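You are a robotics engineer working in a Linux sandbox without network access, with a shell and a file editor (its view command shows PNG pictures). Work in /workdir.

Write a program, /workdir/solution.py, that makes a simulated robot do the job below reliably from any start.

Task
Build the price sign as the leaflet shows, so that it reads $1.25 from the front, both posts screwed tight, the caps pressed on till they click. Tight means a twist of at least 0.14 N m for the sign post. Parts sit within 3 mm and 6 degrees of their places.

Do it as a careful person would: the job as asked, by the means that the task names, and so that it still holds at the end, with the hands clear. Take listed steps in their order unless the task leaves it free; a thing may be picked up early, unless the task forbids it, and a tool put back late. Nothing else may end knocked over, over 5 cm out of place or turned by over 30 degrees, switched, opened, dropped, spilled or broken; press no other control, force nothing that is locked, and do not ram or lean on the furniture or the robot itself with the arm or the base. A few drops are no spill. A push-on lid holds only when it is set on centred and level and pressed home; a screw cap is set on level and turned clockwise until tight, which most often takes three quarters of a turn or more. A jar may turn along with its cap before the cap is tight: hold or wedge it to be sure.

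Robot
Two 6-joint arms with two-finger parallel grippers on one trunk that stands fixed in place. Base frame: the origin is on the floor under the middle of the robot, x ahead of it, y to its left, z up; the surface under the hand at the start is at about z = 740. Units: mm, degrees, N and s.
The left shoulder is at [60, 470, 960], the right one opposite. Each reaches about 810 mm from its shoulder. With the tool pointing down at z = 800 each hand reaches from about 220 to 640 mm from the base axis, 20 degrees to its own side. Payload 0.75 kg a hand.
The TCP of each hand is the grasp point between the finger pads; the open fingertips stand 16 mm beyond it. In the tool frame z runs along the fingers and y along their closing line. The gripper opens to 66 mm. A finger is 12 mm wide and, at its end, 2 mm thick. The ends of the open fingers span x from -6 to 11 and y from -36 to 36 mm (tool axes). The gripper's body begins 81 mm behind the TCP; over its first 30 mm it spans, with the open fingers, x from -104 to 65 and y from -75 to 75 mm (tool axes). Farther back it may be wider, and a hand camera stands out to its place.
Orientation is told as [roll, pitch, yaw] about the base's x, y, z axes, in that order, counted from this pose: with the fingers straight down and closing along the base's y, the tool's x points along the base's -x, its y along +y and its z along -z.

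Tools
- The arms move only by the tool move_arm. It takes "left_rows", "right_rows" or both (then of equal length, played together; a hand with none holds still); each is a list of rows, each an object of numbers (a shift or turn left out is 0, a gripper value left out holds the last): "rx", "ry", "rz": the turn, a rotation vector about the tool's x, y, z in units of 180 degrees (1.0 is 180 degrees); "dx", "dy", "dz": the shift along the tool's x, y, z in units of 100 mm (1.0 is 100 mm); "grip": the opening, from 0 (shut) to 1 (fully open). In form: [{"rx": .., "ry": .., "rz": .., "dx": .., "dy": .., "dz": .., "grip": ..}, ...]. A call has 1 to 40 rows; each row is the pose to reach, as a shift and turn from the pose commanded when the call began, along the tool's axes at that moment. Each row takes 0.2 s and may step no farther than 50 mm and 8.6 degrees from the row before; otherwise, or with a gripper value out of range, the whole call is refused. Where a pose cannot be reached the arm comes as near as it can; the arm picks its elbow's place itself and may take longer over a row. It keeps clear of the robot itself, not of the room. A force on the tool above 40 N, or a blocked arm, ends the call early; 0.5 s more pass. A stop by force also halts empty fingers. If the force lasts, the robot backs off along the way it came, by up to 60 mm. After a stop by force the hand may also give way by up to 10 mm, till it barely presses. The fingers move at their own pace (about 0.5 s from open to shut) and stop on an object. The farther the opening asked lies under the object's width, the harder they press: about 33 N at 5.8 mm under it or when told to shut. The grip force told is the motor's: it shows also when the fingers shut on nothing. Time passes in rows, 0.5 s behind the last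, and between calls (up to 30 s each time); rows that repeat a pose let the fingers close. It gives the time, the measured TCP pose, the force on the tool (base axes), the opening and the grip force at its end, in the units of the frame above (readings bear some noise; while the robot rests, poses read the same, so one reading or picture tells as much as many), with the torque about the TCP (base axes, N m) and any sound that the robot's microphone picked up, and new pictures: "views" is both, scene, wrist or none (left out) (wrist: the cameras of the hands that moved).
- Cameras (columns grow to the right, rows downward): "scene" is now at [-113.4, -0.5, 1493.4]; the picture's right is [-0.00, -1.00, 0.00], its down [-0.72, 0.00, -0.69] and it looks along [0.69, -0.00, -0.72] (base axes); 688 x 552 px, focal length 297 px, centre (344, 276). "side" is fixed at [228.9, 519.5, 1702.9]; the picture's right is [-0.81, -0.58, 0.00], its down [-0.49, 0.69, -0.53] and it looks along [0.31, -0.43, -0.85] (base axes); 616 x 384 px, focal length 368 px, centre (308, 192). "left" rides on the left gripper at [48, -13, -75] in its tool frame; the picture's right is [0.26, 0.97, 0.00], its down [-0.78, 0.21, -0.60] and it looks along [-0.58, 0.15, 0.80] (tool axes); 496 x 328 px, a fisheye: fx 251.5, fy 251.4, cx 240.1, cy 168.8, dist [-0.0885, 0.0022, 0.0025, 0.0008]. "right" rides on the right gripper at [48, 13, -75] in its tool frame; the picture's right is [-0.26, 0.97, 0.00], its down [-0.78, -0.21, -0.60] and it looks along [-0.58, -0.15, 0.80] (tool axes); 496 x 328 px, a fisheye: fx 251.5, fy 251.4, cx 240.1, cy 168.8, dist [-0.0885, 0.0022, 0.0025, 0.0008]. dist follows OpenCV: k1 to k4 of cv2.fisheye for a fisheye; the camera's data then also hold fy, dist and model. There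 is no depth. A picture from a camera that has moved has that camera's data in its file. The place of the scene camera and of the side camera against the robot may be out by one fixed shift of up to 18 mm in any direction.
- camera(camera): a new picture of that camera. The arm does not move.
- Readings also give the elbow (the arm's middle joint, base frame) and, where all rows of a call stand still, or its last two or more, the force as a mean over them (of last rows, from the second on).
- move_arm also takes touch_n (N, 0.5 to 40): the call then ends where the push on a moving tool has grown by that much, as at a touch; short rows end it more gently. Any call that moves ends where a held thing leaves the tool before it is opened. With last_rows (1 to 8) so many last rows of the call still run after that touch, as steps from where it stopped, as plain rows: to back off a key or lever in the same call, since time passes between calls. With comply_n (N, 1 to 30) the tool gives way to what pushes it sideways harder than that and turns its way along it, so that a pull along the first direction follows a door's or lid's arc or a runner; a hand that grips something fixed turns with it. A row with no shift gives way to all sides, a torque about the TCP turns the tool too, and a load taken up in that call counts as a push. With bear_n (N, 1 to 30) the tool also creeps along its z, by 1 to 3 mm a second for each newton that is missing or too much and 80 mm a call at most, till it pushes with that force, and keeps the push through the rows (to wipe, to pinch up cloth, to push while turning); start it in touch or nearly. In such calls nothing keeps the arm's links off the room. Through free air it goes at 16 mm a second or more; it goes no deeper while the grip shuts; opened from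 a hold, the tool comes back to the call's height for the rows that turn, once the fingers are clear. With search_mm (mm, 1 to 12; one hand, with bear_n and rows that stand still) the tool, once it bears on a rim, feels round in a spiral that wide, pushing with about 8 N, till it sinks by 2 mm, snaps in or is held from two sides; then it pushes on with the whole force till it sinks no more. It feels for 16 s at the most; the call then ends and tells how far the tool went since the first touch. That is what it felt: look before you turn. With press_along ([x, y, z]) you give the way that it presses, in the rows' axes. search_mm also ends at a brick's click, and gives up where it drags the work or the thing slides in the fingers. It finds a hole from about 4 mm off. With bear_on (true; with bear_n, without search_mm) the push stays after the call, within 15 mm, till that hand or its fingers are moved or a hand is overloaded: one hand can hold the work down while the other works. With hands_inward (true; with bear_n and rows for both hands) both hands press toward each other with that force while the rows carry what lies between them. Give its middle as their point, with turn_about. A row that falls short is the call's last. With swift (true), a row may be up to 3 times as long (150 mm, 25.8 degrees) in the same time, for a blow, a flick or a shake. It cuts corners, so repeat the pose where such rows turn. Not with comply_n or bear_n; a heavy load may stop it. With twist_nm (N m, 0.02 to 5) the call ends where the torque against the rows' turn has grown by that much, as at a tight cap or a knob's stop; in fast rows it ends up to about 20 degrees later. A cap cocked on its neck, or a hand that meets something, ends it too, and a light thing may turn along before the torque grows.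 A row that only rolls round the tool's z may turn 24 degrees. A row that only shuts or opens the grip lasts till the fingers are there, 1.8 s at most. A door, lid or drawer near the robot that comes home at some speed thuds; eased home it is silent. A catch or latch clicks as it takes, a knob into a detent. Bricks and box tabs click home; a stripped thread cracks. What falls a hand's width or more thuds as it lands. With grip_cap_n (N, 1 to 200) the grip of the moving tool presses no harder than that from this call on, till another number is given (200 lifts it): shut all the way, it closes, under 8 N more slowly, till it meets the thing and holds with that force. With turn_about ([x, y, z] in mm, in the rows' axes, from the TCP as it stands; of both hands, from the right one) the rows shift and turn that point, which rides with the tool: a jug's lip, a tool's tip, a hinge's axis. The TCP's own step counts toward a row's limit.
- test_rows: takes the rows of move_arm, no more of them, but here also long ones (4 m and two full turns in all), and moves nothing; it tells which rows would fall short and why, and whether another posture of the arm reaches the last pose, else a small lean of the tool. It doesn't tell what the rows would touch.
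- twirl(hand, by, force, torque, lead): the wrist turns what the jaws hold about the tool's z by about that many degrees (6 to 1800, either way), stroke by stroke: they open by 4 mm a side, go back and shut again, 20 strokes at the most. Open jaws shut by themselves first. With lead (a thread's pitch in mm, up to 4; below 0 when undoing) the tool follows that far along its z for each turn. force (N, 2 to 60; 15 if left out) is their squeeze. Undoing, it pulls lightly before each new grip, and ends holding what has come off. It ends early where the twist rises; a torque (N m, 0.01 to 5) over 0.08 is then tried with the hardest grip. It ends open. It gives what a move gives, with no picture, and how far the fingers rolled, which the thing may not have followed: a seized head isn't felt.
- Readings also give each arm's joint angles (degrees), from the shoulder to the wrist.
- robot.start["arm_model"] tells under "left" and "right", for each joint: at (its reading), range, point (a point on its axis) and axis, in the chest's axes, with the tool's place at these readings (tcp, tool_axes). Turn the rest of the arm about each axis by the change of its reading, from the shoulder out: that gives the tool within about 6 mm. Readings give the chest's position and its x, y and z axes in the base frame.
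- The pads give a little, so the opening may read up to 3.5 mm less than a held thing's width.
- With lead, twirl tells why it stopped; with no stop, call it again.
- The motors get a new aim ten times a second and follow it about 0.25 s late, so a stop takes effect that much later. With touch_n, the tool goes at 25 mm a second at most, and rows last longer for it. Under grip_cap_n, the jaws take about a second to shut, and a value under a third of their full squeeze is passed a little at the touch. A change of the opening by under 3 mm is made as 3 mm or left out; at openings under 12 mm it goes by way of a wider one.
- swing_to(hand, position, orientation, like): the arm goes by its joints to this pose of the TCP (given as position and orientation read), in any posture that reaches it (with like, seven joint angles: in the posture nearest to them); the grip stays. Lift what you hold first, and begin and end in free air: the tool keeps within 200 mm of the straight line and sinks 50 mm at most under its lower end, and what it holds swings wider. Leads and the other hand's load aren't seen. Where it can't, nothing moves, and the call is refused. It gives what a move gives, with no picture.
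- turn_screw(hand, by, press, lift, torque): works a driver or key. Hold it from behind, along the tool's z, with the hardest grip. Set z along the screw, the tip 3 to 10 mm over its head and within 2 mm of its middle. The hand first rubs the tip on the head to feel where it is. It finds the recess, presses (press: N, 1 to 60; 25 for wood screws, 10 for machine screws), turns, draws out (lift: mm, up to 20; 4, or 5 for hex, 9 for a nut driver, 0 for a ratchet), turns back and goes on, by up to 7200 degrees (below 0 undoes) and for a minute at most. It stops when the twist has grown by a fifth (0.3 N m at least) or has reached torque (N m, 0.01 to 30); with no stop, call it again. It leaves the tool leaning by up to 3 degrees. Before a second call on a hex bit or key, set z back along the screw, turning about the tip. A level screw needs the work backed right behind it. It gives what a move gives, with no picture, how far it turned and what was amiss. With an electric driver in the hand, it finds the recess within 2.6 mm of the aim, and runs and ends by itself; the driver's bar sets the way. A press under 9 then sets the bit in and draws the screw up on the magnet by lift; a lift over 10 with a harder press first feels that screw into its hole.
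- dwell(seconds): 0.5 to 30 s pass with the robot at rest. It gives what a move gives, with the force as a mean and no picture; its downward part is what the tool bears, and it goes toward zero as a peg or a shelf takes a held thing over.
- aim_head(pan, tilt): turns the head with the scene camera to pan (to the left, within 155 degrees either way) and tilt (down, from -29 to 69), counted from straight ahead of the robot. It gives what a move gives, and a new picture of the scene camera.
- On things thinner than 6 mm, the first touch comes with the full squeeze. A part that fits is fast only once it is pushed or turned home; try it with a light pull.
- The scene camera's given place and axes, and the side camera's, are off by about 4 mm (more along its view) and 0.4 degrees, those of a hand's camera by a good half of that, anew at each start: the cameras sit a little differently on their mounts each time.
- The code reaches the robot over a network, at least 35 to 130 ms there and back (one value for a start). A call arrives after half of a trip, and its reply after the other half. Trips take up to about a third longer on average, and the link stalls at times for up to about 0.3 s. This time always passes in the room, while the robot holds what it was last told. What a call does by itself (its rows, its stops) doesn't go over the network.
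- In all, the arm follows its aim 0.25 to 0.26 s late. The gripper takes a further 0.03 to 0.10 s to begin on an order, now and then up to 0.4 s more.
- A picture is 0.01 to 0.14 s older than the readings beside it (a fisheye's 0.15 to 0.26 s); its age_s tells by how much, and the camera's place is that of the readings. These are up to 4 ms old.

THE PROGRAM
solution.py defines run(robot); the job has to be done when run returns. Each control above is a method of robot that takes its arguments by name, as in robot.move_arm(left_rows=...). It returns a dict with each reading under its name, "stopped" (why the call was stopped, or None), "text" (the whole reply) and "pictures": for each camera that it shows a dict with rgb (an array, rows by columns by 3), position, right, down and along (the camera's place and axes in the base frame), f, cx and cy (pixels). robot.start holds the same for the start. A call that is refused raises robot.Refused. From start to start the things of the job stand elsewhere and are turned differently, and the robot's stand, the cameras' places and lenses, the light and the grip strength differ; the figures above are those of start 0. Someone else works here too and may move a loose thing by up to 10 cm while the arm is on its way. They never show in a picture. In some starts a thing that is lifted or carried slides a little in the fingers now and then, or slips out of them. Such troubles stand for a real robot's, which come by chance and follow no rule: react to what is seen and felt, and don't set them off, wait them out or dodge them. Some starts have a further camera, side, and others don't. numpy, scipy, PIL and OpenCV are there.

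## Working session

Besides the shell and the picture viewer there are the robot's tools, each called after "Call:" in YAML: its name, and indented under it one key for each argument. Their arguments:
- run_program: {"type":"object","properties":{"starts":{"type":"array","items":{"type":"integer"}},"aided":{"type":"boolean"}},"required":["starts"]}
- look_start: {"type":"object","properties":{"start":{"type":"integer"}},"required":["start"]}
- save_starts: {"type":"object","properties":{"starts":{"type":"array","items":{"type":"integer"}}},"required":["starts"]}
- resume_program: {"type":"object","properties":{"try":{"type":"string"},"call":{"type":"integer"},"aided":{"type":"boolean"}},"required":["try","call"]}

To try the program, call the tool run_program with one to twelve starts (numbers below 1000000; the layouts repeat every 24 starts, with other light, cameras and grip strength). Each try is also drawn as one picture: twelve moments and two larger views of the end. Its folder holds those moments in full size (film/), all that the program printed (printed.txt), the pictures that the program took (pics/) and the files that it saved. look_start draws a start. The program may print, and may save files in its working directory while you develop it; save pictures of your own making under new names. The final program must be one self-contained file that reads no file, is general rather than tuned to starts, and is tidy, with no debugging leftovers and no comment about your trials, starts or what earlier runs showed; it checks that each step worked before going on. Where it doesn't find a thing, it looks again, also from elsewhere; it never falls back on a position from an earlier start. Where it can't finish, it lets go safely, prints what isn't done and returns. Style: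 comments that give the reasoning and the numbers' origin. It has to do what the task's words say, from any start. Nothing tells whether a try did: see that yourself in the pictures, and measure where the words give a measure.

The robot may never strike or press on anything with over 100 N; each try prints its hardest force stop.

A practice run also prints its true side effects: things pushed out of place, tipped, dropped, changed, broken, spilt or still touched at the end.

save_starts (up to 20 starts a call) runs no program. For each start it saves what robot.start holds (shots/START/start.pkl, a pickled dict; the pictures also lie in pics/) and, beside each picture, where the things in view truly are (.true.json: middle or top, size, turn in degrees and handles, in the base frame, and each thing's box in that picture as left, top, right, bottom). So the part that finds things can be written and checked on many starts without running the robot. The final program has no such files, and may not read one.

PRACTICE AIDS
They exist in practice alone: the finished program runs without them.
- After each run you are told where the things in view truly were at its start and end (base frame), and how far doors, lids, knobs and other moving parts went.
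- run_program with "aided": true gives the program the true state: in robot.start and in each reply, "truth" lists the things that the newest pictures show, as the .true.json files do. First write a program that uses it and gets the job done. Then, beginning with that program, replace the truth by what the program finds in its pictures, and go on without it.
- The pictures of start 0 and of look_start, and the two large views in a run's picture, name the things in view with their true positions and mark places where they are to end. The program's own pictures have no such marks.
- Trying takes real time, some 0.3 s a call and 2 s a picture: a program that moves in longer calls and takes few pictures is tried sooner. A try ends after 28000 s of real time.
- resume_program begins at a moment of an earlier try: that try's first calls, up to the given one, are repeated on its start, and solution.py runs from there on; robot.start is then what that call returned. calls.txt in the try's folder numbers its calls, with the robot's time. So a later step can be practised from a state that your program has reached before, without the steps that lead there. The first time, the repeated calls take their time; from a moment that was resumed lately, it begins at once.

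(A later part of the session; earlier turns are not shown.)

```bash
cd /workdir && cat src/c_view.py src/d_hand.py src/e_parts.py
```

```text
# ---------------------------------------------------------------------------
# Pictures, and fitting shapes to the edges in them.
# ---------------------------------------------------------------------------

GAMMA = 2.2


def ramp(value, low, high):
    return np.clip((value - low) / (high - low), 0.0, 1.0)


def traits(rgb):
    """For each stuff a number that is high on it; ratios, so that the light's strength drops out."""
    r, g, b = rgb[..., 0], rgb[..., 1], rgb[..., 2]
    blue = (b - r) / (b + r + 20)
    dark = -np.log((r + g + b) / 3 + 12)
    red = (r - np.maximum(g, b) - 0.7 * np.maximum(g - b, 0)) / (r + g + 20)  # near 0 on the table's wood
    return np.stack([blue, (np.minimum(r, g) - b) / (g + b + 20), red, dark, np.log(np.minimum(r, b) + 12),
                     0 * r, blue + 0.3 * dark], -1)


class View:
    """One picture with its lens."""

    def __init__(self, picture):
        self.rgb = np.asarray(picture["rgb"], np.float32)
        self.height, self.width = self.rgb.shape[:2]
        # The lens blurs light, not pixel values, so edges lie true only with the gamma taken out.
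        self.light = cv2.GaussianBlur(self.rgb ** GAMMA, (0, 0), 0.6)
        self.f = np.array([picture["f"], picture.get("fy", picture["f"])])
        self.dist = picture.get("dist")
        self.centre = np.array([picture["cx"], picture["cy"]]) - (0.5 if self.dist is None else 0.0)
        u, _, v = np.linalg.svd(np.array([picture["right"], picture["down"], picture["along"]], float).T)
        self.given = pose(picture["position"], u @ v)
        self.likeness = None
        self.usable = np.zeros((self.height, self.width), bool)
        self.usable[3:-3, 3:-3] = True
        if self.dist is not None:
            rows, columns = np.mgrid[:self.height, :self.width]
            self.usable &= np.hypot(columns - self.centre[0], rows - self.centre[1]) < 245  # the image circle

    def _bent(self, angle):
        return angle * np.polyval(np.r_[self.dist[::-1], 1.0], angle * angle)

    def project(self, P):
        if self.dist is None:
            return P[..., :2] / np.maximum(P[..., 2:], 1e-3) * self.f + self.centre
        radius = np.maximum(length(P[..., :2]), 1e-9)
        angle = np.minimum(np.arctan2(radius, P[..., 2]), 1.5)
        return P[..., :2] * (self._bent(angle) / radius)[..., None] * self.f + self.centre

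    def rays(self, pixels):
        d = (np.asarray(pixels, float) - self.centre) / self.f
        if self.dist is None:
            return unit(np.concatenate([d, np.ones_like(d[..., :1])], -1))
        angles = np.linspace(0, 1.5, 600)
        angle = np.interp(length(d), self._bent(angles), angles)[..., None]
        return np.concatenate([unit(d) * np.sin(angle), np.cos(angle)], -1)

    def sees(self, pixels):
        u, v = np.round(pixels).astype(int).T
        inside = (u >= 0) & (u < self.width) & (v >= 0) & (v < self.height)
        return inside & self.usable[np.clip(v, 0, self.height - 1), np.clip(u, 0, self.width - 1)]

    def sample(self, image, pixels):
        pixels = pixels.astype(np.float32)
        return cv2.remap(image, pixels[..., 0], pixels[..., 1], cv2.INTER_LINEAR, borderMode=cv2.BORDER_REPLICATE)


class Outline:
    """The edge samples of one shape as a view should show them, and the edges found across each."""

    def __init__(self, view, shape, place, hiders=(), spacing=3.0):
        """place and the hiders' places are poses in the camera's frame."""
        self.view = view
        found = shape.seen_from(inverse(place)[:3, 3])
        P = carry(place, found[:, :3])
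        pixels = view.project(P)
        keep = (P[:, 2] > 5) & view.sees(pixels)
        for other, where in ((shape, place), *hiders):
            back = inverse(where)
            keep[keep] = ~other.hides(back[:3, 3], carry(back, P[keep]), -0.25 if other is shape else 0.4)
        along = view.project(P + found[:, 3:6] @ place[:3, :3].T * 0.1) - pixels
        keep &= length(along) * 10 * length(P) / view.f[0] > 0.2  # an edge seen end-on has no direction
        # One sample to a cell, as close neighbours tell the same.
        index = np.flatnonzero(keep)
        index = index[np.argsort(found[index, 10], kind="stable")]
        cells = np.floor(pixels[index] / spacing).astype(int)
        index = index[np.unique(cells[:, 0] * 4096 + cells[:, 1], return_index=True)[1]]
        found, P, self.pixels, along = found[index], P[index], pixels[index], unit(along[index])
        normal = np.c_[along[:, 1], -along[:, 0]]
        outward = view.project(P + found[:, 6:9] @ place[:3, :3].T * 0.1) - self.pixels
        self.normal = normal * np.where(np.sum(normal * outward, 1) < 0, -1, 1)[:, None]
        self.points, self.stuff, self.kind = found[:, :3], found[:, 9].astype(int), found[:, 10].astype(int)
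        # Pixels along the normal for each mm and degree that the shape moves in its own axes.
        slope = np.stack([np.sum((view.project(P + axis * 0.1) - self.pixels) * self.normal, 1) * 10
                          for axis in place[:3, :3].T], 1)
        self.slope = np.c_[slope, np.radians(np.cross(self.points, slope))]

    def search(self, reach):
        """For each sample the four likeliest edges within reach pixels: offsets and weights."""
        n, view = len(self.pixels), self.view
        self.offsets, self.weights = np.zeros((n, 4)), np.zeros((n, 4))
        if not n:
            return self
        steps = np.arange(-reach - 3.5, reach + 3.6, 0.5)
        line = self.pixels[:, None] + steps[None, :, None] * self.normal[:, None]
        side = (self.normal[:, ::-1] * (1, -1))[:, None]
        light = sum(view.sample(view.light, line + k * side) for k in (-1.2, 0, 1.2)) / 3

        def at(values, by):
            """The values so many pixels outward of each place that is tried for the edge."""
            return values[:, 6 + round(2 * by):len(steps) - 6 + round(2 * by)]

        before, middle, after = (length(at(light, by + 0.5) - at(light, by - 0.5)) for by in (-0.5, 0, 0.5))
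        colour = light ** (1 / GAMMA)
        contrast = length(at(colour, 0.5) - at(colour, -0.5)) / np.sqrt(3)
        curve = np.minimum(before - 2 * middle + after, -1e-6)
        offsets = steps[6:-6] + np.clip((before - after) / (4 * curve), -0.25, 0.25)
        weights = ramp(contrast / np.sqrt((at(colour, -1.5) + at(colour, 1.5)).mean(2) / 2 + 25), 0.12, 0.7)
        weights *= (middle >= before) & (middle > after) & view.sees(at(line, 0).reshape(-1, 2)).reshape(n, -1)
        # A bright background washes the colour out of a rim, so the stuff may show only farther in.
        trait = traits(colour)
        weights *= np.maximum(self._agreement(at(trait, -1.5), at(trait, 1.5)),
                              self._agreement(at(trait, -3), at(trait, 1.5)) * 0.6 * (self.kind == 0)[:, None])
        best = np.argsort(-weights, axis=1)[:, :4]
        self.offsets, self.weights = np.take_along_axis(offsets, best, 1), np.take_along_axis(weights, best, 1)
        return self

    def found(self):
        """The share of the samples that lie on an edge. Creases, which the light may hide, count less;
        a long thing that fits but for its ends lies elsewhere."""
        counts = np.where(self.kind == 0, 1.0, 0.2)
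        hit = ramp((self.weights * (np.abs(self.offsets) < 1.0)).max(1), 0.05, 0.25)
        share, ends = hit @ counts / max(counts.sum(), 1.0), counts * (unit(self.slope[:, :3])[:, 0] ** 2 > 0.4)
        return float(min(share, hit @ ends / ends.sum() + 0.25) if ends.sum() > 8 else share)

    def _agreement(self, inside, outside):
        """How well the traits on both sides of an edge suit the sample's stuff and kind."""
        stuff, kind = self.stuff[:, None], self.kind[:, None]
        own_in, own_out = (np.take_along_axis(t, stuff[..., None], 2)[..., 0] for t in (inside, outside))
        # Per stuff: the trait's value from which it is that stuff, and its drop at a clear outline.
        start = np.array([0.0, 0.25, 0.06, -5.0, 4.0, -9.0, -1.75])[stuff]
        width = np.array([0.12, 0.15, 0.08, 0.35, 0.4, 1.0, 0.12])[stuff]
        drop = np.array([0.12, 0.15, 0.1, 0.25, 0.2, 1.0, 0.1])[stuff]
        is_in, is_out = ramp(own_in, start, start + width), ramp(own_out, start, start + width)
        outline = np.where(stuff == CHROME, 0.7, is_in * (0.15 + 0.85 * ramp(own_in - own_out, 0.2 * drop, drop)))
        crease = 0.5 * is_in * is_out
        hole = is_in * ramp(outside[..., DARK] - inside[..., DARK], 0.05, 0.25)
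        return np.choose(kind, [outline, crease, hole])


CLUTTER = 0.08  # the weight of "no edge of mine is here"
EDGE_NOISE = 0.9  # pixels; about twice an edge's scatter, as neighbouring samples err alike


def edge_likelihood(offsets, weights, moved, sigma):
    return weights * np.exp(-0.5 * ((offsets - moved[..., None]) / sigma) ** 2)


def settle(slope, offsets, weights, mean, spread, start, sigmas, noise):
    """Expectation-maximisation: the step x, drawn from (mean, spread), that puts the samples on edges.
    Gives x, its covariance and a score."""
    x, prior = start, np.linalg.inv(spread)
    for sigma in sigmas:
        like = edge_likelihood(offsets, weights, slope @ x, sigma)
        share = like / (CLUTTER + like.sum(1, keepdims=True)) / max(noise, sigma) ** 2
        firmness = prior + (slope * share.sum(1)[:, None]).T @ slope
        x = np.linalg.solve(firmness, prior @ mean + slope.T @ (share * offsets).sum(1))
    like = edge_likelihood(offsets, weights, slope @ x, sigmas[-1])
    # Neighbouring samples are not independent, so the evidence is counted at a third.
    score = np.log1p(like.sum(1) / CLUTTER).sum() / 3 - 0.5 * (x - mean) @ prior @ (x - mean)
    return x, np.linalg.inv(firmness), score


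def best_start(slope, offsets, weights, mean, spread, noise, tries=2500):
    """The best of many random steps from the prior, each of the most promising ones settled first."""
    rng = np.random.default_rng(0)
    steps = rng.standard_normal((tries, len(spread))) * rng.uniform(0.3, 1.3, (tries, 1))
    root = np.linalg.cholesky(spread)
    steps[0] = np.linalg.solve(root, -mean)
    penalty = 0.5 * np.sum(steps ** 2, 1)
    steps = mean + steps @ root.T
    few = rng.permutation(len(slope))[:160]
    like = edge_likelihood(offsets[few], weights[few], steps @ slope[few].T, 2.5).sum(2)
    scores = np.log1p(like / CLUTTER).sum(1) / 3 - penalty
    results = [settle(slope, offsets, weights, mean, spread, steps[i], (3, 2.5, 2, 1.5, 1.2, 1, 0.8, 0.8), noise)
               for i in {0, *np.argsort(-scores)[:12]}]
    return max(results, key=lambda result: result[2])[0]


# ---------------------------------------------------------------------------
# The gripper. A finger's points are (x, distance from its pad, z) in the tool's frame,
# triangulated from the hand cameras' pictures at several openings.
# ---------------------------------------------------------------------------

MOUNT = {"left": pose((48.0, -13.0, -75.0), rot_z(75.15) @ rot_x(-36.64)),
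         "right": pose((48.0, 13.0, -75.0), rot_z(104.85) @ rot_x(-36.64))}
FULL_OPENING = 66.0
PAD_MIDDLE, FINGERTIP = 3.0, 17.0  # x of the pads' middle and z of their ends
# Straight stretches of a finger's outline: from, to, outward direction.
FINGER_LINES = (((9.22, 3.52, 13.99), (17.89, 21.85, -28.78), (0.5, 0.7, 0.5)),
                ((9.57, 0.11, 16.99), (-0.41, 0.0, 16.71), (0.0, -1.0, 0.5)),
                ((-0.95, 0.0, 17.12), (-13.9, 3.59, -18.5), (-0.5, -1.0, 0.0)),
                ((-15.59, 4.06, -23.38), (-24.9, 6.68, -49.33), (-0.5, -1.0, 0.0)))
FINGER_BLADE = ((9.6, 0, 17), (-0.6, 0, 17), (9, 2.3, 17), (-0.6, 2.3, 17), (20, 26, -38), (-20, 26, -38),
                (21, 4, -40), (-33, 8, -72), (21, 6, -72), (21, 27, -72), (-33, 27, -72))
FINGER_KNUCKLE = [(20 + 9.5 * np.cos(a), y, -51 + 9.5 * np.sin(a)) for a in np.arange(10) * np.pi / 5 for y in (5, 26)]


def finger_shape(side):
    shape, mirror = Shape(), np.array([1.0, side, 1.0])
    for a, b, out in FINGER_LINES:
        to_eye = unit(MOUNT["left"][:3, 3] * (1, 0, 1) - a)
        shape.line(a * mirror, b * mirror, (0.3 * unit(out) + to_eye) * mirror, (0.3 * unit(out) - to_eye) * mirror,
                   DARK)
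    return shape


FINGER_OUTLINE = {side: finger_shape(side) for side in (-1, 1)}
FINGER_SOLID = {side: Shape().solid(np.array(FINGER_BLADE) * (1, side, 1), 8).solid(
    np.array(FINGER_KNUCKLE) * (1, side, 1), 12) for side in (-1, 1)}
# Behind the fingers: their bar, the motor, the bracket that stands out, and the wrist.
PALM_SOLID = (Shape().block((-25, 22), (-75, 75), (-111, -80), 12).block((-40, 20), (-20, 20), (-140, -85), 20)
              .block((-107, -40), (-26, 26), (-133, -92), 14).block((-32, 32), (-32, 32), (-228, -140), 20))
LENS_SOLID = Shape().block((-17, 17), (-17, 17), (-20, 8), 12)
UPPER_ARM_SOLID = Shape().block((-35, 35), (-45, 45), (-30, 330), 30).block((0, 90), (-50, 50), (265, 335), 30)
FOREARM_SOLID = Shape().block((-28, 28), (-36, 36), (0, FOREARM + 20), 20)


def finger_solids(tool, opening):
    return [(FINGER_SOLID[side], tool @ pose((0, side * opening / 2, 0))) for side in (-1, 1)]


def hand_solids(hand, tool, opening):
    return finger_solids(tool, opening) + [(PALM_SOLID, tool), (LENS_SOLID, tool @ pose(MOUNT[hand][:3, 3]))]


def mask_fingers(view, mount, opening):
    """Takes the camera's own fingers, with a margin of about 3 pixels, out of the usable picture."""
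    rows, columns = np.mgrid[0:view.height:2, 0:view.width:2]
    far = view.rays(np.c_[columns.ravel(), rows.ravel()] + 0.5) * 500
    hidden = np.zeros(len(far), bool)
    for shape, place in finger_solids(inverse(mount), opening):
        back = inverse(place)
        hidden |= shape.hides(back[:3, 3], carry(back, far), 0.3)
    hidden = cv2.dilate(hidden.reshape(rows.shape).astype(np.uint8), np.ones((3, 3), np.uint8))
    view.usable &= np.kron(hidden, np.ones((2, 2), np.uint8))[:view.height, :view.width] == 0


# ---------------------------------------------------------------------------
# The kit, measured from close pictures. A part's origin is the middle of its underside;
# x runs to the right of someone who reads the sign, y to its back, z up.
# ---------------------------------------------------------------------------

BASE_TOP = 15.0
STUD_X, STUD_Y, STUD_TOP = 112.0, 7.5, 30.0
FOOT_SLOT_Y = -32.5
POST_FOOT, POST_SHOULDER, POST_TOP = 40.0, 114.0, 146.0
RAIL_HEIGHT = {"tile rail": 20.0, "grooved rail": 22.0}
TILE_HEIGHT, TILE_THICK = 72.0, 6.0
SLOT_X = (-74.0, -33.0, 0.0, 33.0, 74.0)
PRICE = "$1.25"
ROUND = ("post", "cap")
# What stands in the two holders: the tiles in their rack, of which one slot is narrow, and the cards in their stand.
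CONTENTS = {"rack": [("point tile" if x == 78 else "tile", (x, 0, 4)) for x in (-78, -26, 26, 78)]
            + [("tile", (x, 65, 36)) for x in (-52, 0, 52)],
            "stand": [("header card", (0, 22, 4.5)), ("foot card", (0, -22, 4.5))]}


def base_shape():
    """Only the edges of its top: the glossy sides mirror the table and merge with their shadow."""
    corners = np.array([(1, 1, 1), (-1, 1, 1), (-1, -1, 1), (1, -1, 1)]) * (131.7, 47.2, BASE_TOP - 0.4)  # less the rounding
    shape = Shape().solid(np.vstack([corners, corners * (1, 1, 0)]))
    for a, b in zip(corners, np.roll(corners, -1, 0)):
        out = 0.01 * unit(np.cross(b - a, UP))
        shape.line(a, b, out + UP, out - UP, BLUE)
    shape.slot(0, FOOT_SLOT_Y, BASE_TOP, 42.5, 6.3, BLUE)
    for x in (-STUD_X, STUD_X):
        shape.drum(x, STUD_Y, 3.6, BASE_TOP, STUD_TOP - 1, CHROME)
    return shape


def rail_shape(height, bore, slots):
    shape = Shape().box((-98, -10.95, 0), (98, 10.95, height - 0.3), DARK)
    for side in (-1, 1):
        shape.drum(side * STUD_X, 0, 12, 0, height, DARK).rim(side * STUD_X, 0, height, bore, 1, DARK, True)
        shape.block((side * 90, side * 108), (-8, 8), (0, height + 0.3))
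    for x, long, wide in slots:
        shape.slot(x, 0, height, long, wide, DARK)
    return shape


def tile_shape(wide):
    return Shape().box((-wide / 2, -TILE_THICK / 2, 0), (wide / 2, TILE_THICK / 2, TILE_HEIGHT), YELLOW)


def cap_shape():
    dome = [(2.6 + 7.3 * np.cos(a), 14.7 + 7.3 * np.sin(a)) for a in np.radians(np.arange(0, 90, 1.5))]
    shape = Shape()
    shape.lathe(0, 0, [(9.9, z) for z in range(1, 15)] + dome, RED)
    shape.rim(0, 0, 0, 9.85, -1, RED, step=1.0)
    return shape.pillar(0, 0, 9.9, 0, 14.7).pillar(0, 0, 7, 14.7, 20.4).pillar(0, 0, 2.6, 20.4, 22)


def card_shape(top, tabs, tab_wide, tab_high, stuff):
    """top is the outline from the lower right corner round to the lower left one."""
    outline = list(top)
    shape = Shape().solid([(x, y, z) for x, z in top for y in (-2, 2)])
    for x in tabs:
        left, right = x - tab_wide / 2, x + tab_wide / 2
        outline += [(left, tab_high), (left, 0), (right, 0), (right, tab_high)]
        shape.block((left, right), (-2, 2), (0, tab_high))
    return shape.plate(outline, 4, stuff)


def mirrored(half):
    return list(half) + [(-x, z) for x, z in half[::-1] if x]


SHAPES = {
    "base": base_shape(),
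    "post": Shape().drum(0, 0, 13, 0, POST_FOOT, CHROME).drum(0, 0, 6.5, POST_FOOT, POST_SHOULDER, CHROME)
    .drum(0, 0, 3.95, POST_SHOULDER, POST_TOP, CHROME),
    "tile rail": rail_shape(RAIL_HEIGHT["tile rail"], 7.2, [(x, 37 if x else 21, 8.2) for x in SLOT_X]),
    "grooved rail": rail_shape(RAIL_HEIGHT["grooved rail"], 4.65, [(x, 31, 6.0) for x in (-49, 49)]),
    "tile": tile_shape(36),
    "point tile": tile_shape(20),
    "cap": cap_shape(),
    "header card": card_shape(mirrored([(95, 11)] + [(x, 81 - 14 * (x / 95) ** 2) for x in (95, 76, 57, 38, 19, 0)]),
                              (-50, 50), 31.5, 11, RED),
    "foot card": card_shape(mirrored([(42.2, 11), (45, 13.8), (45, 42.2), (42.2, 45)]), (0,), 41, 11, WHITE),
    "rack": Shape().box((-110, -17.7, 0), (110, 17.7, 17.2), SLATE).box((-110, 47.3, 0), (110, 82.7, 49), SLATE),
    "stand": Shape().box((-85.4, -37, 0), (85.4, 37, 14.7), SLATE),
}
```

```bash
cd /workdir && cat src/f_belief.py src/g_arm.py
```

```text
# ---------------------------------------------------------------------------
# The belief: one Kalman filter over the arms' errors, the cameras' mounts and all parts' places.
# Every picture corrects them together, so a held part is known well against its target even
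# though the arm itself is millimetres and degrees from where it reads.
# ---------------------------------------------------------------------------

def transfer(T):
    """The matrix that turns a small shift and turn of a frame into that of a frame at T in it."""
    R, arm = T[:3, :3].T, np.radians(np.cross(np.eye(3), T[:3, 3]).T)
    return np.block([[R, R @ arm], [np.zeros((3, 3)), R]])


def sigmas(shift, angle):
    return np.r_[np.broadcast_to(shift, 3), np.broadcast_to(angle, 3)]


def spread_about(frame, sigma):
    """The covariance, in a body's axes, of shifts and turns of so many mm and degrees about a frame in it."""
    A = transfer(inverse(frame))
    return A @ np.diag(np.square(sigma)) @ A.T


# A fit of a body to a picture: the share of its outline that lies on edges, how many pixels were searched,
# how far it moved for that, and its covariances against the camera.
Match = collections.namedtuple("Match", "share outline reach moved prior after slack")


class Body:
    """A rigid thing whose place counts from its parent: another body, an arm, or the room (None)."""

    def __init__(self, kind, place, parent=None):
        self.kind, self.place, self.parent = kind, place, parent
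        self.shape = SHAPES.get(kind)
        self.slots = self.play = None  # play: the mm and degrees by which it can move once it is fitted
        self.lost = self.checked = False

    @property
    def pose(self):
        return self.place if self.parent is None else self.parent.pose @ self.place

    @property
    def missing(self):
        return self.lost or isinstance(self.parent, Body) and self.parent.missing

    def slope(self, size):
        """How its pose, in its own axes, changes with the filter's state."""
        J = np.zeros((6, size)) if self.parent is None else transfer(self.place) @ self.parent.slope(size)
        J[:, self.slots] += np.eye(6)
        return J

    def correct(self, step):
        self.place = self.place @ nudge(step)

    def rides_on(self, other):
        return self is other or self.parent is other or isinstance(self.parent, Body) and self.parent.rides_on(other)


class Belief:
    def __init__(self):
        self.frames = []
        self.spread = np.zeros((0, 0))

    def add(self, frame, sigma):
        n = len(self.spread)
        frame.slots = slice(n, n + len(sigma))
        self.spread = np.pad(self.spread, (0, len(sigma)))
        self.spread[frame.slots, frame.slots] = np.diag(np.square(sigma))
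        self.frames.append(frame)
        return frame

    def slope(self, body, base=None):
        """How the body's pose against base changes with the state."""
        J = body.slope(len(self.spread))
        if base is not None:
            J = J - transfer(inverse(base.pose) @ body.pose) @ base.slope(len(self.spread))
        return J

    def doubt(self, body, base=None):
        J = self.slope(body, base)
        return J @ self.spread @ J.T

    def correct(self, step):
        for frame in self.frames:
            frame.correct(step[frame.slots])

    def rewrite(self, slots, rows, sigma):
        """The states in slots become rows @ state, with fresh noise."""
        F = np.eye(len(self.spread))
        F[slots] = rows
        self.spread = F @ self.spread @ F.T
        self.spread[slots, slots] += np.diag(np.square(sigma))

    def loosen(self, body, spread):
        self.spread[body.slots, body.slots] += spread

    def attach(self, body, parent, sigma=np.zeros(6)):
        """Hands the body to another parent where it is."""
        rows = self.slope(body, parent)
        body.place, body.parent = body.pose if parent is None else inverse(parent.pose) @ body.pose, parent
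        body.play = None
        self.rewrite(body.slots, rows, sigma)

    def put(self, body, parent, place, sigma):
        """Forgets where the body was: it is at place on parent."""
        body.place, body.parent, body.lost, body.play = place, parent, False, None
        self.rewrite(body.slots, 0.0, sigma)

    def pin(self, body, place, play):
        """The body is fitted to its parent, so it helps to place the cameras and cannot drift off."""
        self.put(body, body.parent, place, play)
        body.play = play

    def match(self, view, camera, body, hiders, slack=0.0, shape=None, trueness=0.1):
        """Fits a body's edges to a picture, allowing for the further covariance slack. The shape is true to
        so many mm, which no number of pictures improves. Gives None if too little of it is in view."""
        shape, back = shape or body.shape, inverse(camera.pose)
        place = start = back @ body.pose
        hiders = [(solid, back @ where) for solid, where in hiders]
        outline = Outline(view, shape, place, hiders)
        fewest = 9 if body.kind == "cap" else 14
        if len(outline.pixels) < fewest:
            return None
        prior = self.doubt(body, camera) + slack + np.diag(sigmas(trueness, 0.8 * trueness) ** 2)
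        wander = np.sqrt(np.sum(outline.slope @ prior * outline.slope, 1))
        widest = int(np.clip(3 * np.percentile(wander, 90) + 2, 4, 60))
        for reach in [widest] * (1 + (widest > 16)) + [10] * (widest > 10) + [4, 3]:
            moved = gap(start, place)
            outline = Outline(view, shape, place, hiders).search(reach)
            if len(outline.pixels) < fewest - 3:
                return None
            data = outline.slope, outline.offsets, outline.weights
            first = best_start(*data, -moved, prior, EDGE_NOISE) if reach > 4 else np.zeros(6)
            step, after, _ = settle(*data, -moved, prior, first, (2, 1.4, 1, 0.8, 0.8), EDGE_NOISE)
            place = place @ nudge(step)
        outline, moved = Outline(view, shape, place, hiders).search(3), gap(start, place)
        believable = moved @ np.linalg.solve(prior, moved) < 7 ** 2
        return Match(outline.found() * believable, outline, widest, moved, prior, after, slack)

    def accept(self, match, camera, body):
        self.loosen(body, match.slack)
        gain = self.spread @ self.slope(body, camera).T @ np.linalg.inv(match.prior)
        self.spread -= gain @ (match.prior - match.after) @ gain.T
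        self.spread = (self.spread + self.spread.T) / 2
        self.correct(gain @ match.moved)


# ---------------------------------------------------------------------------
# The arms: where they truly are, and how to bring them somewhere.
# ---------------------------------------------------------------------------

# How far an arm is off its readings, from fitting pictures in many postures: joint offsets, their
# change with the angle (sine, cosine), the gears' play, the arm's foot, and the tool's seat.
PLAY = np.array([0.04, 0.04, 0.04, 0.22, 0.08, 0.26])
ARM_SIGMAS = np.r_[0.7, 0.7, 0.8, 1.5, 1.4, 1.6, np.full(12, 0.2), PLAY, sigmas(4.5, 0.2), sigmas(0.5, 0.2)]
# A moving joint trails its command by this many degrees (friction).
FRICTION = np.array([0.13, 0.80, 0.40, 0.10, 0.20, 0.16])
# Degrees that each joint gives for a N m, from pulling at a heavy thing.
SOFTNESS = np.array([0.8, 0.25, 0.27, 2.0, 1.3, 6.0])
# The joints' ranges, less a reserve; the elbow and the wrist are kept off their straight postures.
LOWEST = np.array([-150.0, -95.0, 26.0, -168.0, 18.0, -168.0])
HIGHEST = np.array([150.0, 67.0, 168.0, 168.0, 120.0, 168.0])


class Stuck(Exception):
    """A step did not work; the caller looks again and retries."""


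def sag(hand, q):
    """What the command must differ from q to bear the arm's weight; fitted to moves in free air."""
    J = jacobian(hand, q)
    down = -forward(hand, q)[2, :3]
    levers = down @ (J[:3] + np.radians(np.cross(J[3:].T, -110 * UP)).T) * 57.3  # of the hand's middle, mm
    return np.array([0, -0.004, -0.0015, -0.012, -0.007, 0]) * levers + (0, 0.77, 0, 0, 0, 0)


def give(hand, q, force):
    """What the command must differ from q for the tool to push with a force (base axes)."""
    return SOFTNESS * ((force @ forward(hand, q)[:3, :3]) @ jacobian(hand, q)[:3]) * 0.0573


class Arm:
    def __init__(self, hand):
        self.hand = hand
        self.errors = np.zeros(len(ARM_SIGMAS))
        self.q = self.command = self.opening = self.slots = self.camera = None
        self.lags = np.array([-FRICTION, FRICTION])  # the command's lead going down and up, learnt as it moves
        self.held = self.hold = None  # the part in the fingers and the grip on it

    def friction(self):
        return (self.lags[1] - self.lags[0]) / 2

    def leading(self, q, lead=0.0):
        """The command that holds a posture with so many degrees of friction or strain taken up."""
        return forward(self.hand, q + sag(self.hand, q) + self.lags.mean(0) + lead)

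    def bent(self, q):
        e, a = self.errors, np.radians(q)
        return q + e[:6] + e[6:12] * np.sin(a) + e[12:18] * np.cos(a) + e[18:24]

    def pose_at(self, q):
        foot = pose(SHOULDER[self.hand])
        return (foot @ nudge(self.errors[24:30]) @ inverse(foot) @ forward(self.hand, self.bent(q))
                @ nudge(self.errors[30:]))

    def refresh(self):
        self.pose = self.pose_at(self.q)

    def slope(self, size):
        J, a = jacobian(self.hand, self.bent(self.q)), np.radians(self.q)
        rows = np.zeros((6, size))
        rows[:, self.slots] = np.c_[J, J * np.sin(a), J * np.cos(a), J,
                                    transfer(shifted(self.pose, -SHOULDER[self.hand])), np.eye(6)]
        return rows

    def correct(self, step):
        self.errors = self.errors + step
        self.refresh()

    def aim(self, T, rounds=2):
        """The joint readings at which the tool is truly at T, or None if that is out of reach."""
        read = T
        for _ in range(rounds):
            q = joints(self.hand, read)
            if q is None:
                return None
            read = read @ inverse(self.pose_at(q)) @ T
        return joints(self.hand, read)

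    def solids(self, q=None, opening=None, tool=None):
        q = self.q if q is None else q
        upper, fore, _ = links(self.hand, q)
        tool, opening = self.pose_at(q) if tool is None else tool, self.opening if opening is None else opening
        return hand_solids(self.hand, tool, opening) + [(FOREARM_SOLID, fore), (UPPER_ARM_SOLID, upper)]


def reserve(q):
    """Degrees left to the nearest joint limit; below 0 if the posture is not to be used."""
    return -99.0 if q is None else float(np.minimum(q - LOWEST, HIGHEST - q).min())


def row_of(start, T):
    return dict(zip(("dx", "dy", "dz", "rx", "ry", "rz"), (gap(start, T) / sigmas(100.0, 180.0)).tolist()))


class Rig:
    """The robot's controls, with the arms' state kept up to date."""

    def __init__(self, robot):
        self.robot, self.belief, self.clicks = robot, Belief(), 0
        self.arms = {hand: Arm(hand) for hand in HANDS}
        self.left, self.right = self.arms.values()
        for arm in self.arms.values():
            self.belief.add(arm, ARM_SIGMAS)
            arm.camera = self.belief.add(Body("camera", MOUNT[arm.hand], arm), sigmas((1.6, 1.3, 2.8), 0.25))
        self.read(robot.start)

    def other(self, arm):
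        return self.arms[OTHER[arm.hand]]

    def read(self, reply):
        self.reply = reply
        heard = [line for line in reply.get("text", "").split("\n") if line.startswith("heard")]
        self.clicks += any("snap" in line or "click" in line for line in heard)
        for arm in self.arms.values():
            q = joints(arm.hand, read_pose(reply, arm.hand))
            told = np.delete(reply[arm.hand + "_joint angles"], 2)
            if q is None or np.abs(q - told).max() > 3:
                q = told
            if arm.q is not None:
                # A joint that has moved may have crossed its play.
                kept = np.exp(-np.maximum(np.abs(q - arm.q) - 0.1, 0) / 1.0)
                slots = slice(arm.slots.start + 18, arm.slots.start + 24)
                self.belief.rewrite(slots, np.eye(len(self.belief.spread))[slots] * kept[:, None],
                                    PLAY * np.sqrt(1 - kept ** 2))
                arm.errors[18:24] *= kept
                # What the model of the errors leaves out grows with the way that the joints go.
                index = arm.slots.start + np.arange(6)
                self.belief.spread[index, index] += 0.012 ** 2 * np.minimum(np.abs(q - arm.q), 60)
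            arm.q, arm.opening = q, reply[arm.hand + "_grip_width"]
            arm.refresh()
        return reply

    def call(self, name, **arguments):
        return self.read(getattr(self.robot, name)(**arguments))

    def swing(self, arm, q):
        """A move by the joints through free air; after it the commanded pose is known."""
        arm.command = T = arm.leading(q)
        self.call("swing_to", hand=arm.hand, position=T[:3, 3].tolist(), like=np.insert(q, 2, 0).tolist(),
                  orientation=Rotation.from_matrix(T[:3, :3] @ DOWN).as_euler("xyz", degrees=True).tolist())

    def play(self, arm, commands, opening=None, **options):
        """Sends commanded poses as rows. Gives why the call stopped, or None."""
        for first in range(0, len(commands), 40):
            part = commands[first:first + 40]
            rows = [row_of(arm.command, T) for T in part]
            if opening is not None:
                rows[0]["grip"] = float(np.clip(opening / FULL_OPENING, 0, 1))
            reply = self.call("move_arm", **{arm.hand + "_rows": rows}, **options)
            arm.command = part[-1]
            if reply["stopped"]:
                self.anchor(arm)
                return reply["stopped"]
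        return None

    def anchor(self, arm):
        """After a stop the commanded pose is only roughly the measured one; a swing on the spot fixes it."""
        measured = read_pose(self.reply, arm.hand)
        try:
            self.swing(arm, arm.q)
        except self.robot.Refused:
            arm.command = measured

    def follow(self, arm, path, speed, opening=None, push=None, free=True, **options):
        """Goes along joint postures at about speed mm/s, easing in and out. The command leads each joint
        by its sag and by its friction in the direction it moves, so that the arm arrives where asked.
        push is a force that the tool is to exert on the way; only free moves teach about the friction."""
        if any(q is None for q in path):
            raise Stuck("a move is out of the %s arm's reach" % arm.hand)
        hand, path = arm.hand, np.array([arm.q, *path])
        poses = [forward(hand, q) for q in path]
        steps = np.array([gap(A, B) for A, B in zip(poses, poses[1:])])
        # In rows of 0.2 s; a degree counts as 5 mm, which keeps the turns within the rows' limit.
        rows = np.r_[0, np.cumsum(np.maximum(length(steps[:, :3]), 5 * length(steps[:, 3:])) + 1e-6)] / (0.2 * speed)
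        count = int(np.ceil(rows[-1] + min(rows[-1], 2.0)))
        ease = np.minimum(np.arange(count) + 1, np.arange(count, 0, -1)).clip(max=3)
        way = np.array([np.interp(np.cumsum(ease) / ease.sum() * rows[-1], rows, column) for column in path.T]).T
        stops = [(arm.q, np.zeros(6))]
        for q in way:
            at, heading = stops[-1]
            # Starting a joint scatters it by 0.12 degrees, so for less it is left alone.
            moves = (np.abs(q - at) > 0.12) | (np.sign(q - at) * heading > 0)
            stops.append((np.where(moves, q, at), np.where(moves, np.sign(q - at), heading)))
        headings = np.array([heading for _, heading in stops])
        # Most of the friction is taken up before a joint sets out, since a long row is aimed less exactly.
        waiting, commands = 0.7 * headings[np.abs(headings).argmax(0), range(6)], []
        for at, heading in stops:
            strain = np.zeros(6) if push is None else give(hand, at, push)
            lead = np.where(heading != 0, heading, waiting + (waiting == 0) * np.clip(strain / FRICTION, -1, 1))
            commands.append(arm.leading(at, lead * arm.friction() + strain))
        stopped = self.play(arm, in_steps(arm.command, commands), opening, **options)
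        miss = (at - arm.q) * np.abs(heading)
        if free and not stopped and np.abs(miss).max() < 2.0:
            # Half of a miss is the scatter of single moves; a quarter holds for the other direction too.
            arm.lags = arm.lags + miss * np.where([heading < 0, heading > 0], 0.5, 0.25)
            friction = np.clip(arm.friction(), 0.5 * FRICTION, 2 * FRICTION)
            arm.lags = np.clip(arm.lags.mean(0), -2.5, 2.5) + np.outer((-1, 1), friction)
        return stopped

    def line(self, arm, goal, start=None, step=12.0):
        """Postures along the straight way to a true tool pose, or None if one is out of reach."""
        start = arm.pose if start is None else start
        way = gap(start, goal)
        count = int(max(length(way[:3]), 3 * length(way[3:])) / step) + 1
        path = [arm.aim(between(start, goal, (i + 1) / count)) for i in range(count)]
        return None if any(reserve(q) < -6 for q in path) else path

    def slide(self, arm, goal, speed=60.0, opening=None, **options):
        path = self.line(arm, goal)
        if path is None:
            raise Stuck("a straight move is out of reach")
        return self.follow(arm, path, speed, opening, **options)

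    def relax(self, arm):
        """Takes the strain off the arm, so that it does not spring when it lets go."""
        self.play(arm, in_steps(arm.command, [arm.leading(arm.q)]))

    def grip(self, arm, opening, **options):
        return self.play(arm, [arm.command] * 2, opening, **options)


def in_steps(start, commands):
    """The same commands, with rows put in between where a step would come near a row's 50 mm or 8.6 degrees."""
    rows = []
    for T in commands:
        way = gap(start, T)
        count = int(max(length(way[:3]) / 48, length(way[3:]) / 8.3)) + 1
        rows += [between(start, T, (i + 1) / count) for i in range(count)]
        start = T
    return rows
```

```bash
cd /workdir && cat src/h_room.py
```

```text
# ---------------------------------------------------------------------------
# The room: what is in the way, free paths, and looking.
# ---------------------------------------------------------------------------

# The robot's own deck, the wall on the left at its nearest, and the leaflets that lean back behind the kit.
FIXTURES = [(Shape().block((-400, 185), (-700, 700), (600, 835), 60), pose()),
            (Shape().block((-400, 1100), (648, 800), (600, 1600), 200), pose()),
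            (Shape().solid([(x, y, z) for x, z in ((748, TABLE), (1000, TABLE), (880, 1015), (1000, 1015))
                            for y in (-280, 400)], 60), pose())]
NEIGHBOUR_KIT = Shape().block((270, 1000), (-330, 330), (0, 150), 60)  # in the tile rack's frame
# A standing post tips at a touch, so it is given a berth: a wide one on long moves, which are the least exact.
POST_BERTH = {wary: Shape().pillar(0, 0, 40 if wary else 20, 0, POST_TOP + 10) for wary in (False, True)}
REST = {hand: joints(hand, pose((265, -ROLL_SIGN[hand] * 430, 1040), tool_axes())) for hand in HANDS}


class Room(Rig):
    def __init__(self, robot):
        super().__init__(robot)
        self.bodies = []

    def add(self, kind, place, sigma, parent=None):
        self.bodies.append(self.belief.add(Body(kind, place, parent), sigma))
        return self.bodies[-1]

    def all(self, *kinds):
        return [body for body in self.bodies if body.kind in kinds]

    def obstacles(self, arm, skip=(), wary=False, other_arm=True):
        """What the arm must not touch."""
        found = FIXTURES + [(NEIGHBOUR_KIT, rack.pose) for rack in self.all("rack")]
        for body in self.bodies:
            if body not in skip and not body.rides_on(arm) and (other_arm or not body.rides_on(self.other(arm))):
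                loose_post = body.kind == "post" and body.parent is None
                found.append((POST_BERTH[wary] if loose_post else body.shape, body.pose))
        return found + self.other(arm).solids() if other_arm else found

    def room(self, arm, q, obstacles, far, opening=None):
        """The clearance of the arm, and of what it holds, in a posture."""
        solids = arm.solids(q, opening)
        if arm.held is not None:
            solids.append((arm.held.shape, arm.pose_at(q) @ arm.held.place))
        return clearance(solids, obstacles, min(far, above_table(solids)))

    def free(self, arm, path, obstacles, margin, ends):
        """Whether a path of postures keeps the margin; over its ends it may be as tight as they are."""
        tools = [forward(arm.hand, q) for q in path]
        travel = np.cumsum([length((B - A)[:2, 3]) + 2 * length(gap(A, B)[3:]) for A, B in zip(tools[:1] + tools, tools)])
        needed = np.minimum(margin, np.minimum(ends[0] + 0.1 * travel, ends[1] + 0.1 * (travel[-1] - travel)) - 2)
        order = sorted(range(len(path)), key=lambda i: i % 4)
        return all(self.room(arm, path[i], obstacles, margin) >= needed[i] for i in order)

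    def route(self, arm, goal, wary):
        """Postures from here to the goal, by way of postures that lift the hand as little as will do."""
        obstacles, margin = self.obstacles(arm, wary=wary), 35 if wary else 14
        ends = [self.room(arm, q, obstacles, margin) for q in (arm.q, goal)]
        if wary and min(ends) < 0:
            obstacles = self.obstacles(arm)
            ends = [self.room(arm, q, obstacles, margin) for q in (arm.q, goal)]
        # The hand is wide, so it may have to roll before it sets out or after it has arrived.
        detours = (lambda a, b: [], lambda a, b: [np.r_[a[:5], b[5]]], lambda a, b: [np.r_[b[:5], a[5]]])
        for (back, lifts), detour in itertools.product(((0, (40, 80, 130)), (0, (40,)), (50, (40, 80))), detours):
            up, down = ladder(arm.hand, arm.q, back, lifts), ladder(arm.hand, goal, 0, lifts)
            for i, j in sorted(itertools.product(range(len(up)), range(len(down))), key=sum):
                path = joint_line(up[:i + 1] + detour(up[i], down[j]) + down[j::-1])
                if self.free(arm, path, obstacles, margin, ends):
                    return path[1:]
        return None

    def travel(self, arm, goal, opening=None, onward=0.0):
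        """Goes to a posture or a true tool pose by a free path. The other arm gives way, also for
        the stretch that the tool is to go onward from there."""
        q = arm.aim(goal) if np.ndim(goal) == 2 else goal
        if reserve(q) < -6:
            raise Stuck("a pose is out of the %s arm's reach" % arm.hand)
        self.make_room(arm, [q, joints(arm.hand, forward(arm.hand, q) @ pose((0, 0, onward)))])
        path = self.route(arm, q, True)
        if path is None:
            self.withdraw(self.other(arm))
            path = self.route(arm, q, True) or self.route(arm, q, False)
        if path is None:
            raise Stuck("no free path for the %s arm" % arm.hand)
        stopped = self.follow(arm, path, 150 if arm.held else 200, opening)
        if stopped:
            raise Stuck("the %s arm was stopped: %s" % (arm.hand, stopped))

    def make_room(self, arm, postures):
        other = self.other(arm)
        if any(clearance(arm.solids(q, FULL_OPENING), other.solids(), 40) < 40 for q in postures if q is not None):
            self.withdraw(other)

    def withdraw(self, arm):
        if np.abs(arm.q - REST[arm.hand]).max() < 5:
            return
        path = self.route(arm, REST[arm.hand], True) or self.route(arm, REST[arm.hand], False)
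        if path is None or self.follow(arm, path, 200):
            raise Stuck("the %s arm could not withdraw" % arm.hand)

    def picture(self, arm):
        view = View(self.robot.camera(camera=arm.hand)["pictures"][arm.hand])
        mask_fingers(view, arm.camera.place, arm.opening)
        return view

    def riders(self, body):
        return [other for other in self.bodies if other is not body and other.rides_on(body)]

    def whole(self, body):
        """The shape of a body with all that stands in it. These parts are square to it, or turned about."""
        shape = Shape()
        for part in [body] + self.riders(body):
            shape.join(part.shape, gap(body.pose, part.pose)[:3])
        return shape

    def hiders(self, camera, body, whole=False):
        found = [(other.shape, other.pose) for other in self.bodies
                 if not (other is body or other.missing or whole and other.rides_on(body))]
        for arm in self.arms.values():
            if arm is not camera.parent:
                found += [solid for solid in arm.solids() if solid[0] is not LENS_SOLID]
        return found + FIXTURES[:1]

    def slack(self, body):
        """How far a body may have been displaced unnoticed, as a covariance."""
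        if isinstance(body.parent, Arm):  # flat pads let it slide and turn in their plane
            return spread_about(inverse(body.place), sigmas((3, 0.5, 3), (1, 6, 1)) * flushness(body))
        if body.parent is None:
            return on_table(body, 6.0, 3.0)
        return np.diag((sigmas((1.5, 1.0, 2.0), 2.0) if body.play is None else body.play) ** 2)

    def widened(self, match, view, camera, body, hiders, **options):
        """In place of a poor match, a clearly better one that has the body displaced. A held part may also have
        sunk between the pads, as far as its top stands above their ends."""
        start = place = body.place
        down = -body.pose[2, :3]
        held = carry(body.parent.pose, (0, 0, FINGERTIP))[2] if isinstance(body.parent, Arm) else np.inf
        for sunk in np.arange(0, max(carry(body.pose, body.shape.skin)[:, 2].max() - held, 1), 12):
            if match.share < 0.68:
                body.place = start @ pose(sunk * down)
                wider = self.belief.match(view, camera, body, hiders, self.slack(body), **options)
                if wider and wider.share > max(0.7, match.share + 0.15) and len(wider.outline.pixels) > 30:
                    match, place = wider, body.place
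        body.place = place
        return match

    def study(self, view, camera):
        """Fits all that a picture shows. Gives the matches."""
        back, matches = inverse(camera.pose), {}
        near = [body for body in self.bodies if not body.missing and length((back @ body.pose)[:3, 3]) < NEAR]
        # Large, clear things first: once they have placed the camera, small ones are not mistaken.
        near.sort(key=lambda body: FITTING_ORDER.index(body.kind))
        # One straight edge is easily taken for the next, so things with parts in them are first placed as a whole.
        holders = [body for body in near if body.parent is None and self.riders(body)]
        for body in holders:
            hiders, options = self.hiders(camera, body, True), dict(shape=self.whole(body), trueness=0.7)
            match = self.belief.match(view, camera, body, hiders, **options)
            if match and len(match.outline.pixels) > 70:
                matches[body] = match = self.widened(match, view, camera, body, hiders, **options)
                if match.share > 0.6:
                    self.belief.accept(match, camera, body)
        for first_round in (True, False):
            for body in list(near):
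                hiders = self.hiders(camera, body)
                match = self.belief.match(view, camera, body, hiders)
                if match is None:
                    if not first_round or matches:
                        near.remove(body)
                    continue
                if first_round and (match.share < 0.7 or match.reach > 10 and len(match.outline.pixels) < 70):
                    continue
                if body not in holders:
                    match = self.widened(match, view, camera, body, hiders)
                if match.share >= (SEEN if match.reach <= 10 else 0.6):
                    self.belief.accept(match, camera, body)
                matches.setdefault(body, match)
                near.remove(body)
        return matches

    def calibrate_camera(self, arm):
        """The open fingers show how the camera sits on the hand."""
        view = View(self.robot.camera(camera=arm.hand)["pictures"][arm.hand])
        fingers = Shape()
        fingers.edges = np.vstack([FINGER_OUTLINE[side].edges + np.eye(14)[1] * side * arm.opening / 2
                                   for side in (-1, 1)])
        hand = self.belief.add(Body("fingers", pose(), arm), np.zeros(6))
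        match = self.belief.match(view, arm.camera, hand, [], shape=fingers)
        if match and match.share > SEEN:
            self.belief.accept(match, arm.camera, hand)


NEAR = 480.0  # farther things are too small in a picture to be measured
SEEN = 0.45  # the share of a thing's outline that has to be found; clutter gives up to about 0.35


def flushness(body):
    """A card lies flush with the pads, so it is better known out of their plane than a thick part is."""
    return np.where(sigmas((0, 1, 0), (1, 0, 1)) * body.kind.endswith("card"), 0.25, 1.0)


def on_table(body, shift, angle):
    """The covariance of a thing that may have slid and turned on the table by so many mm and degrees."""
    upright = body.place[2, 2] > 0.9
    tilt, angle = 0.05 if upright else 2.0, 0.0 if upright and body.kind in ROUND else angle
    return spread_about(pose(R=body.place[:3, :3].T), sigmas((shift, shift, 0.1 if upright else 1.0), (tilt, tilt, angle)))


FITTING_ORDER = ["base", "rack", "stand", "header card", "tile rail", "grooved rail", "foot card", "tile",
                 "point tile", "cap", "post"]


def above_table(solids):
    return min(np.min(shape.skin @ T[2, :3]) + T[2, 3] for shape, T in solids) - TABLE


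def ladder(hand, q, back, lifts):
    """Ever higher postures: the tool goes back along its fingers, then straight up, drawn in as far as the arm's
    reach requires; from there on the whole arm swings up."""
    T, rungs = forward(hand, q) @ pose((0, 0, -back)), [q]
    inward = unit((SHOULDER[hand] - T[:3, 3] + T[:3, 2] * WRIST_TO_TCP) * (1, 1, 0))
    for by in (0, *lifts) if back else lifts:
        lifted = (joints(hand, shifted(T, by * (UP + share * inward))) for share in (0, 0.25, 0.5))
        rungs += [p for p in lifted if reserve(p) >= min(0, reserve(q)) and np.abs(p - q).max() < 100][:1]
    while len(rungs) < 7 and rungs[-1][1] - 8 > LOWEST[1]:
        rungs.append(rungs[-1] - (0, 8, 0, 0, 0, 0))
    return rungs


def joint_line(corners):
    path = [corners[0]]
    for a, b in zip(corners, corners[1:]):
        span = np.abs(b - a) @ (9, 9, 7, 2.5, 3.5, 1.8)  # about how many mm the hand's far points move
        if span > 1e-6:
            path += list(np.linspace(a, b, int(span / 22) + 2)[1:])
    return path if len(path) > 1 else path * 2
```

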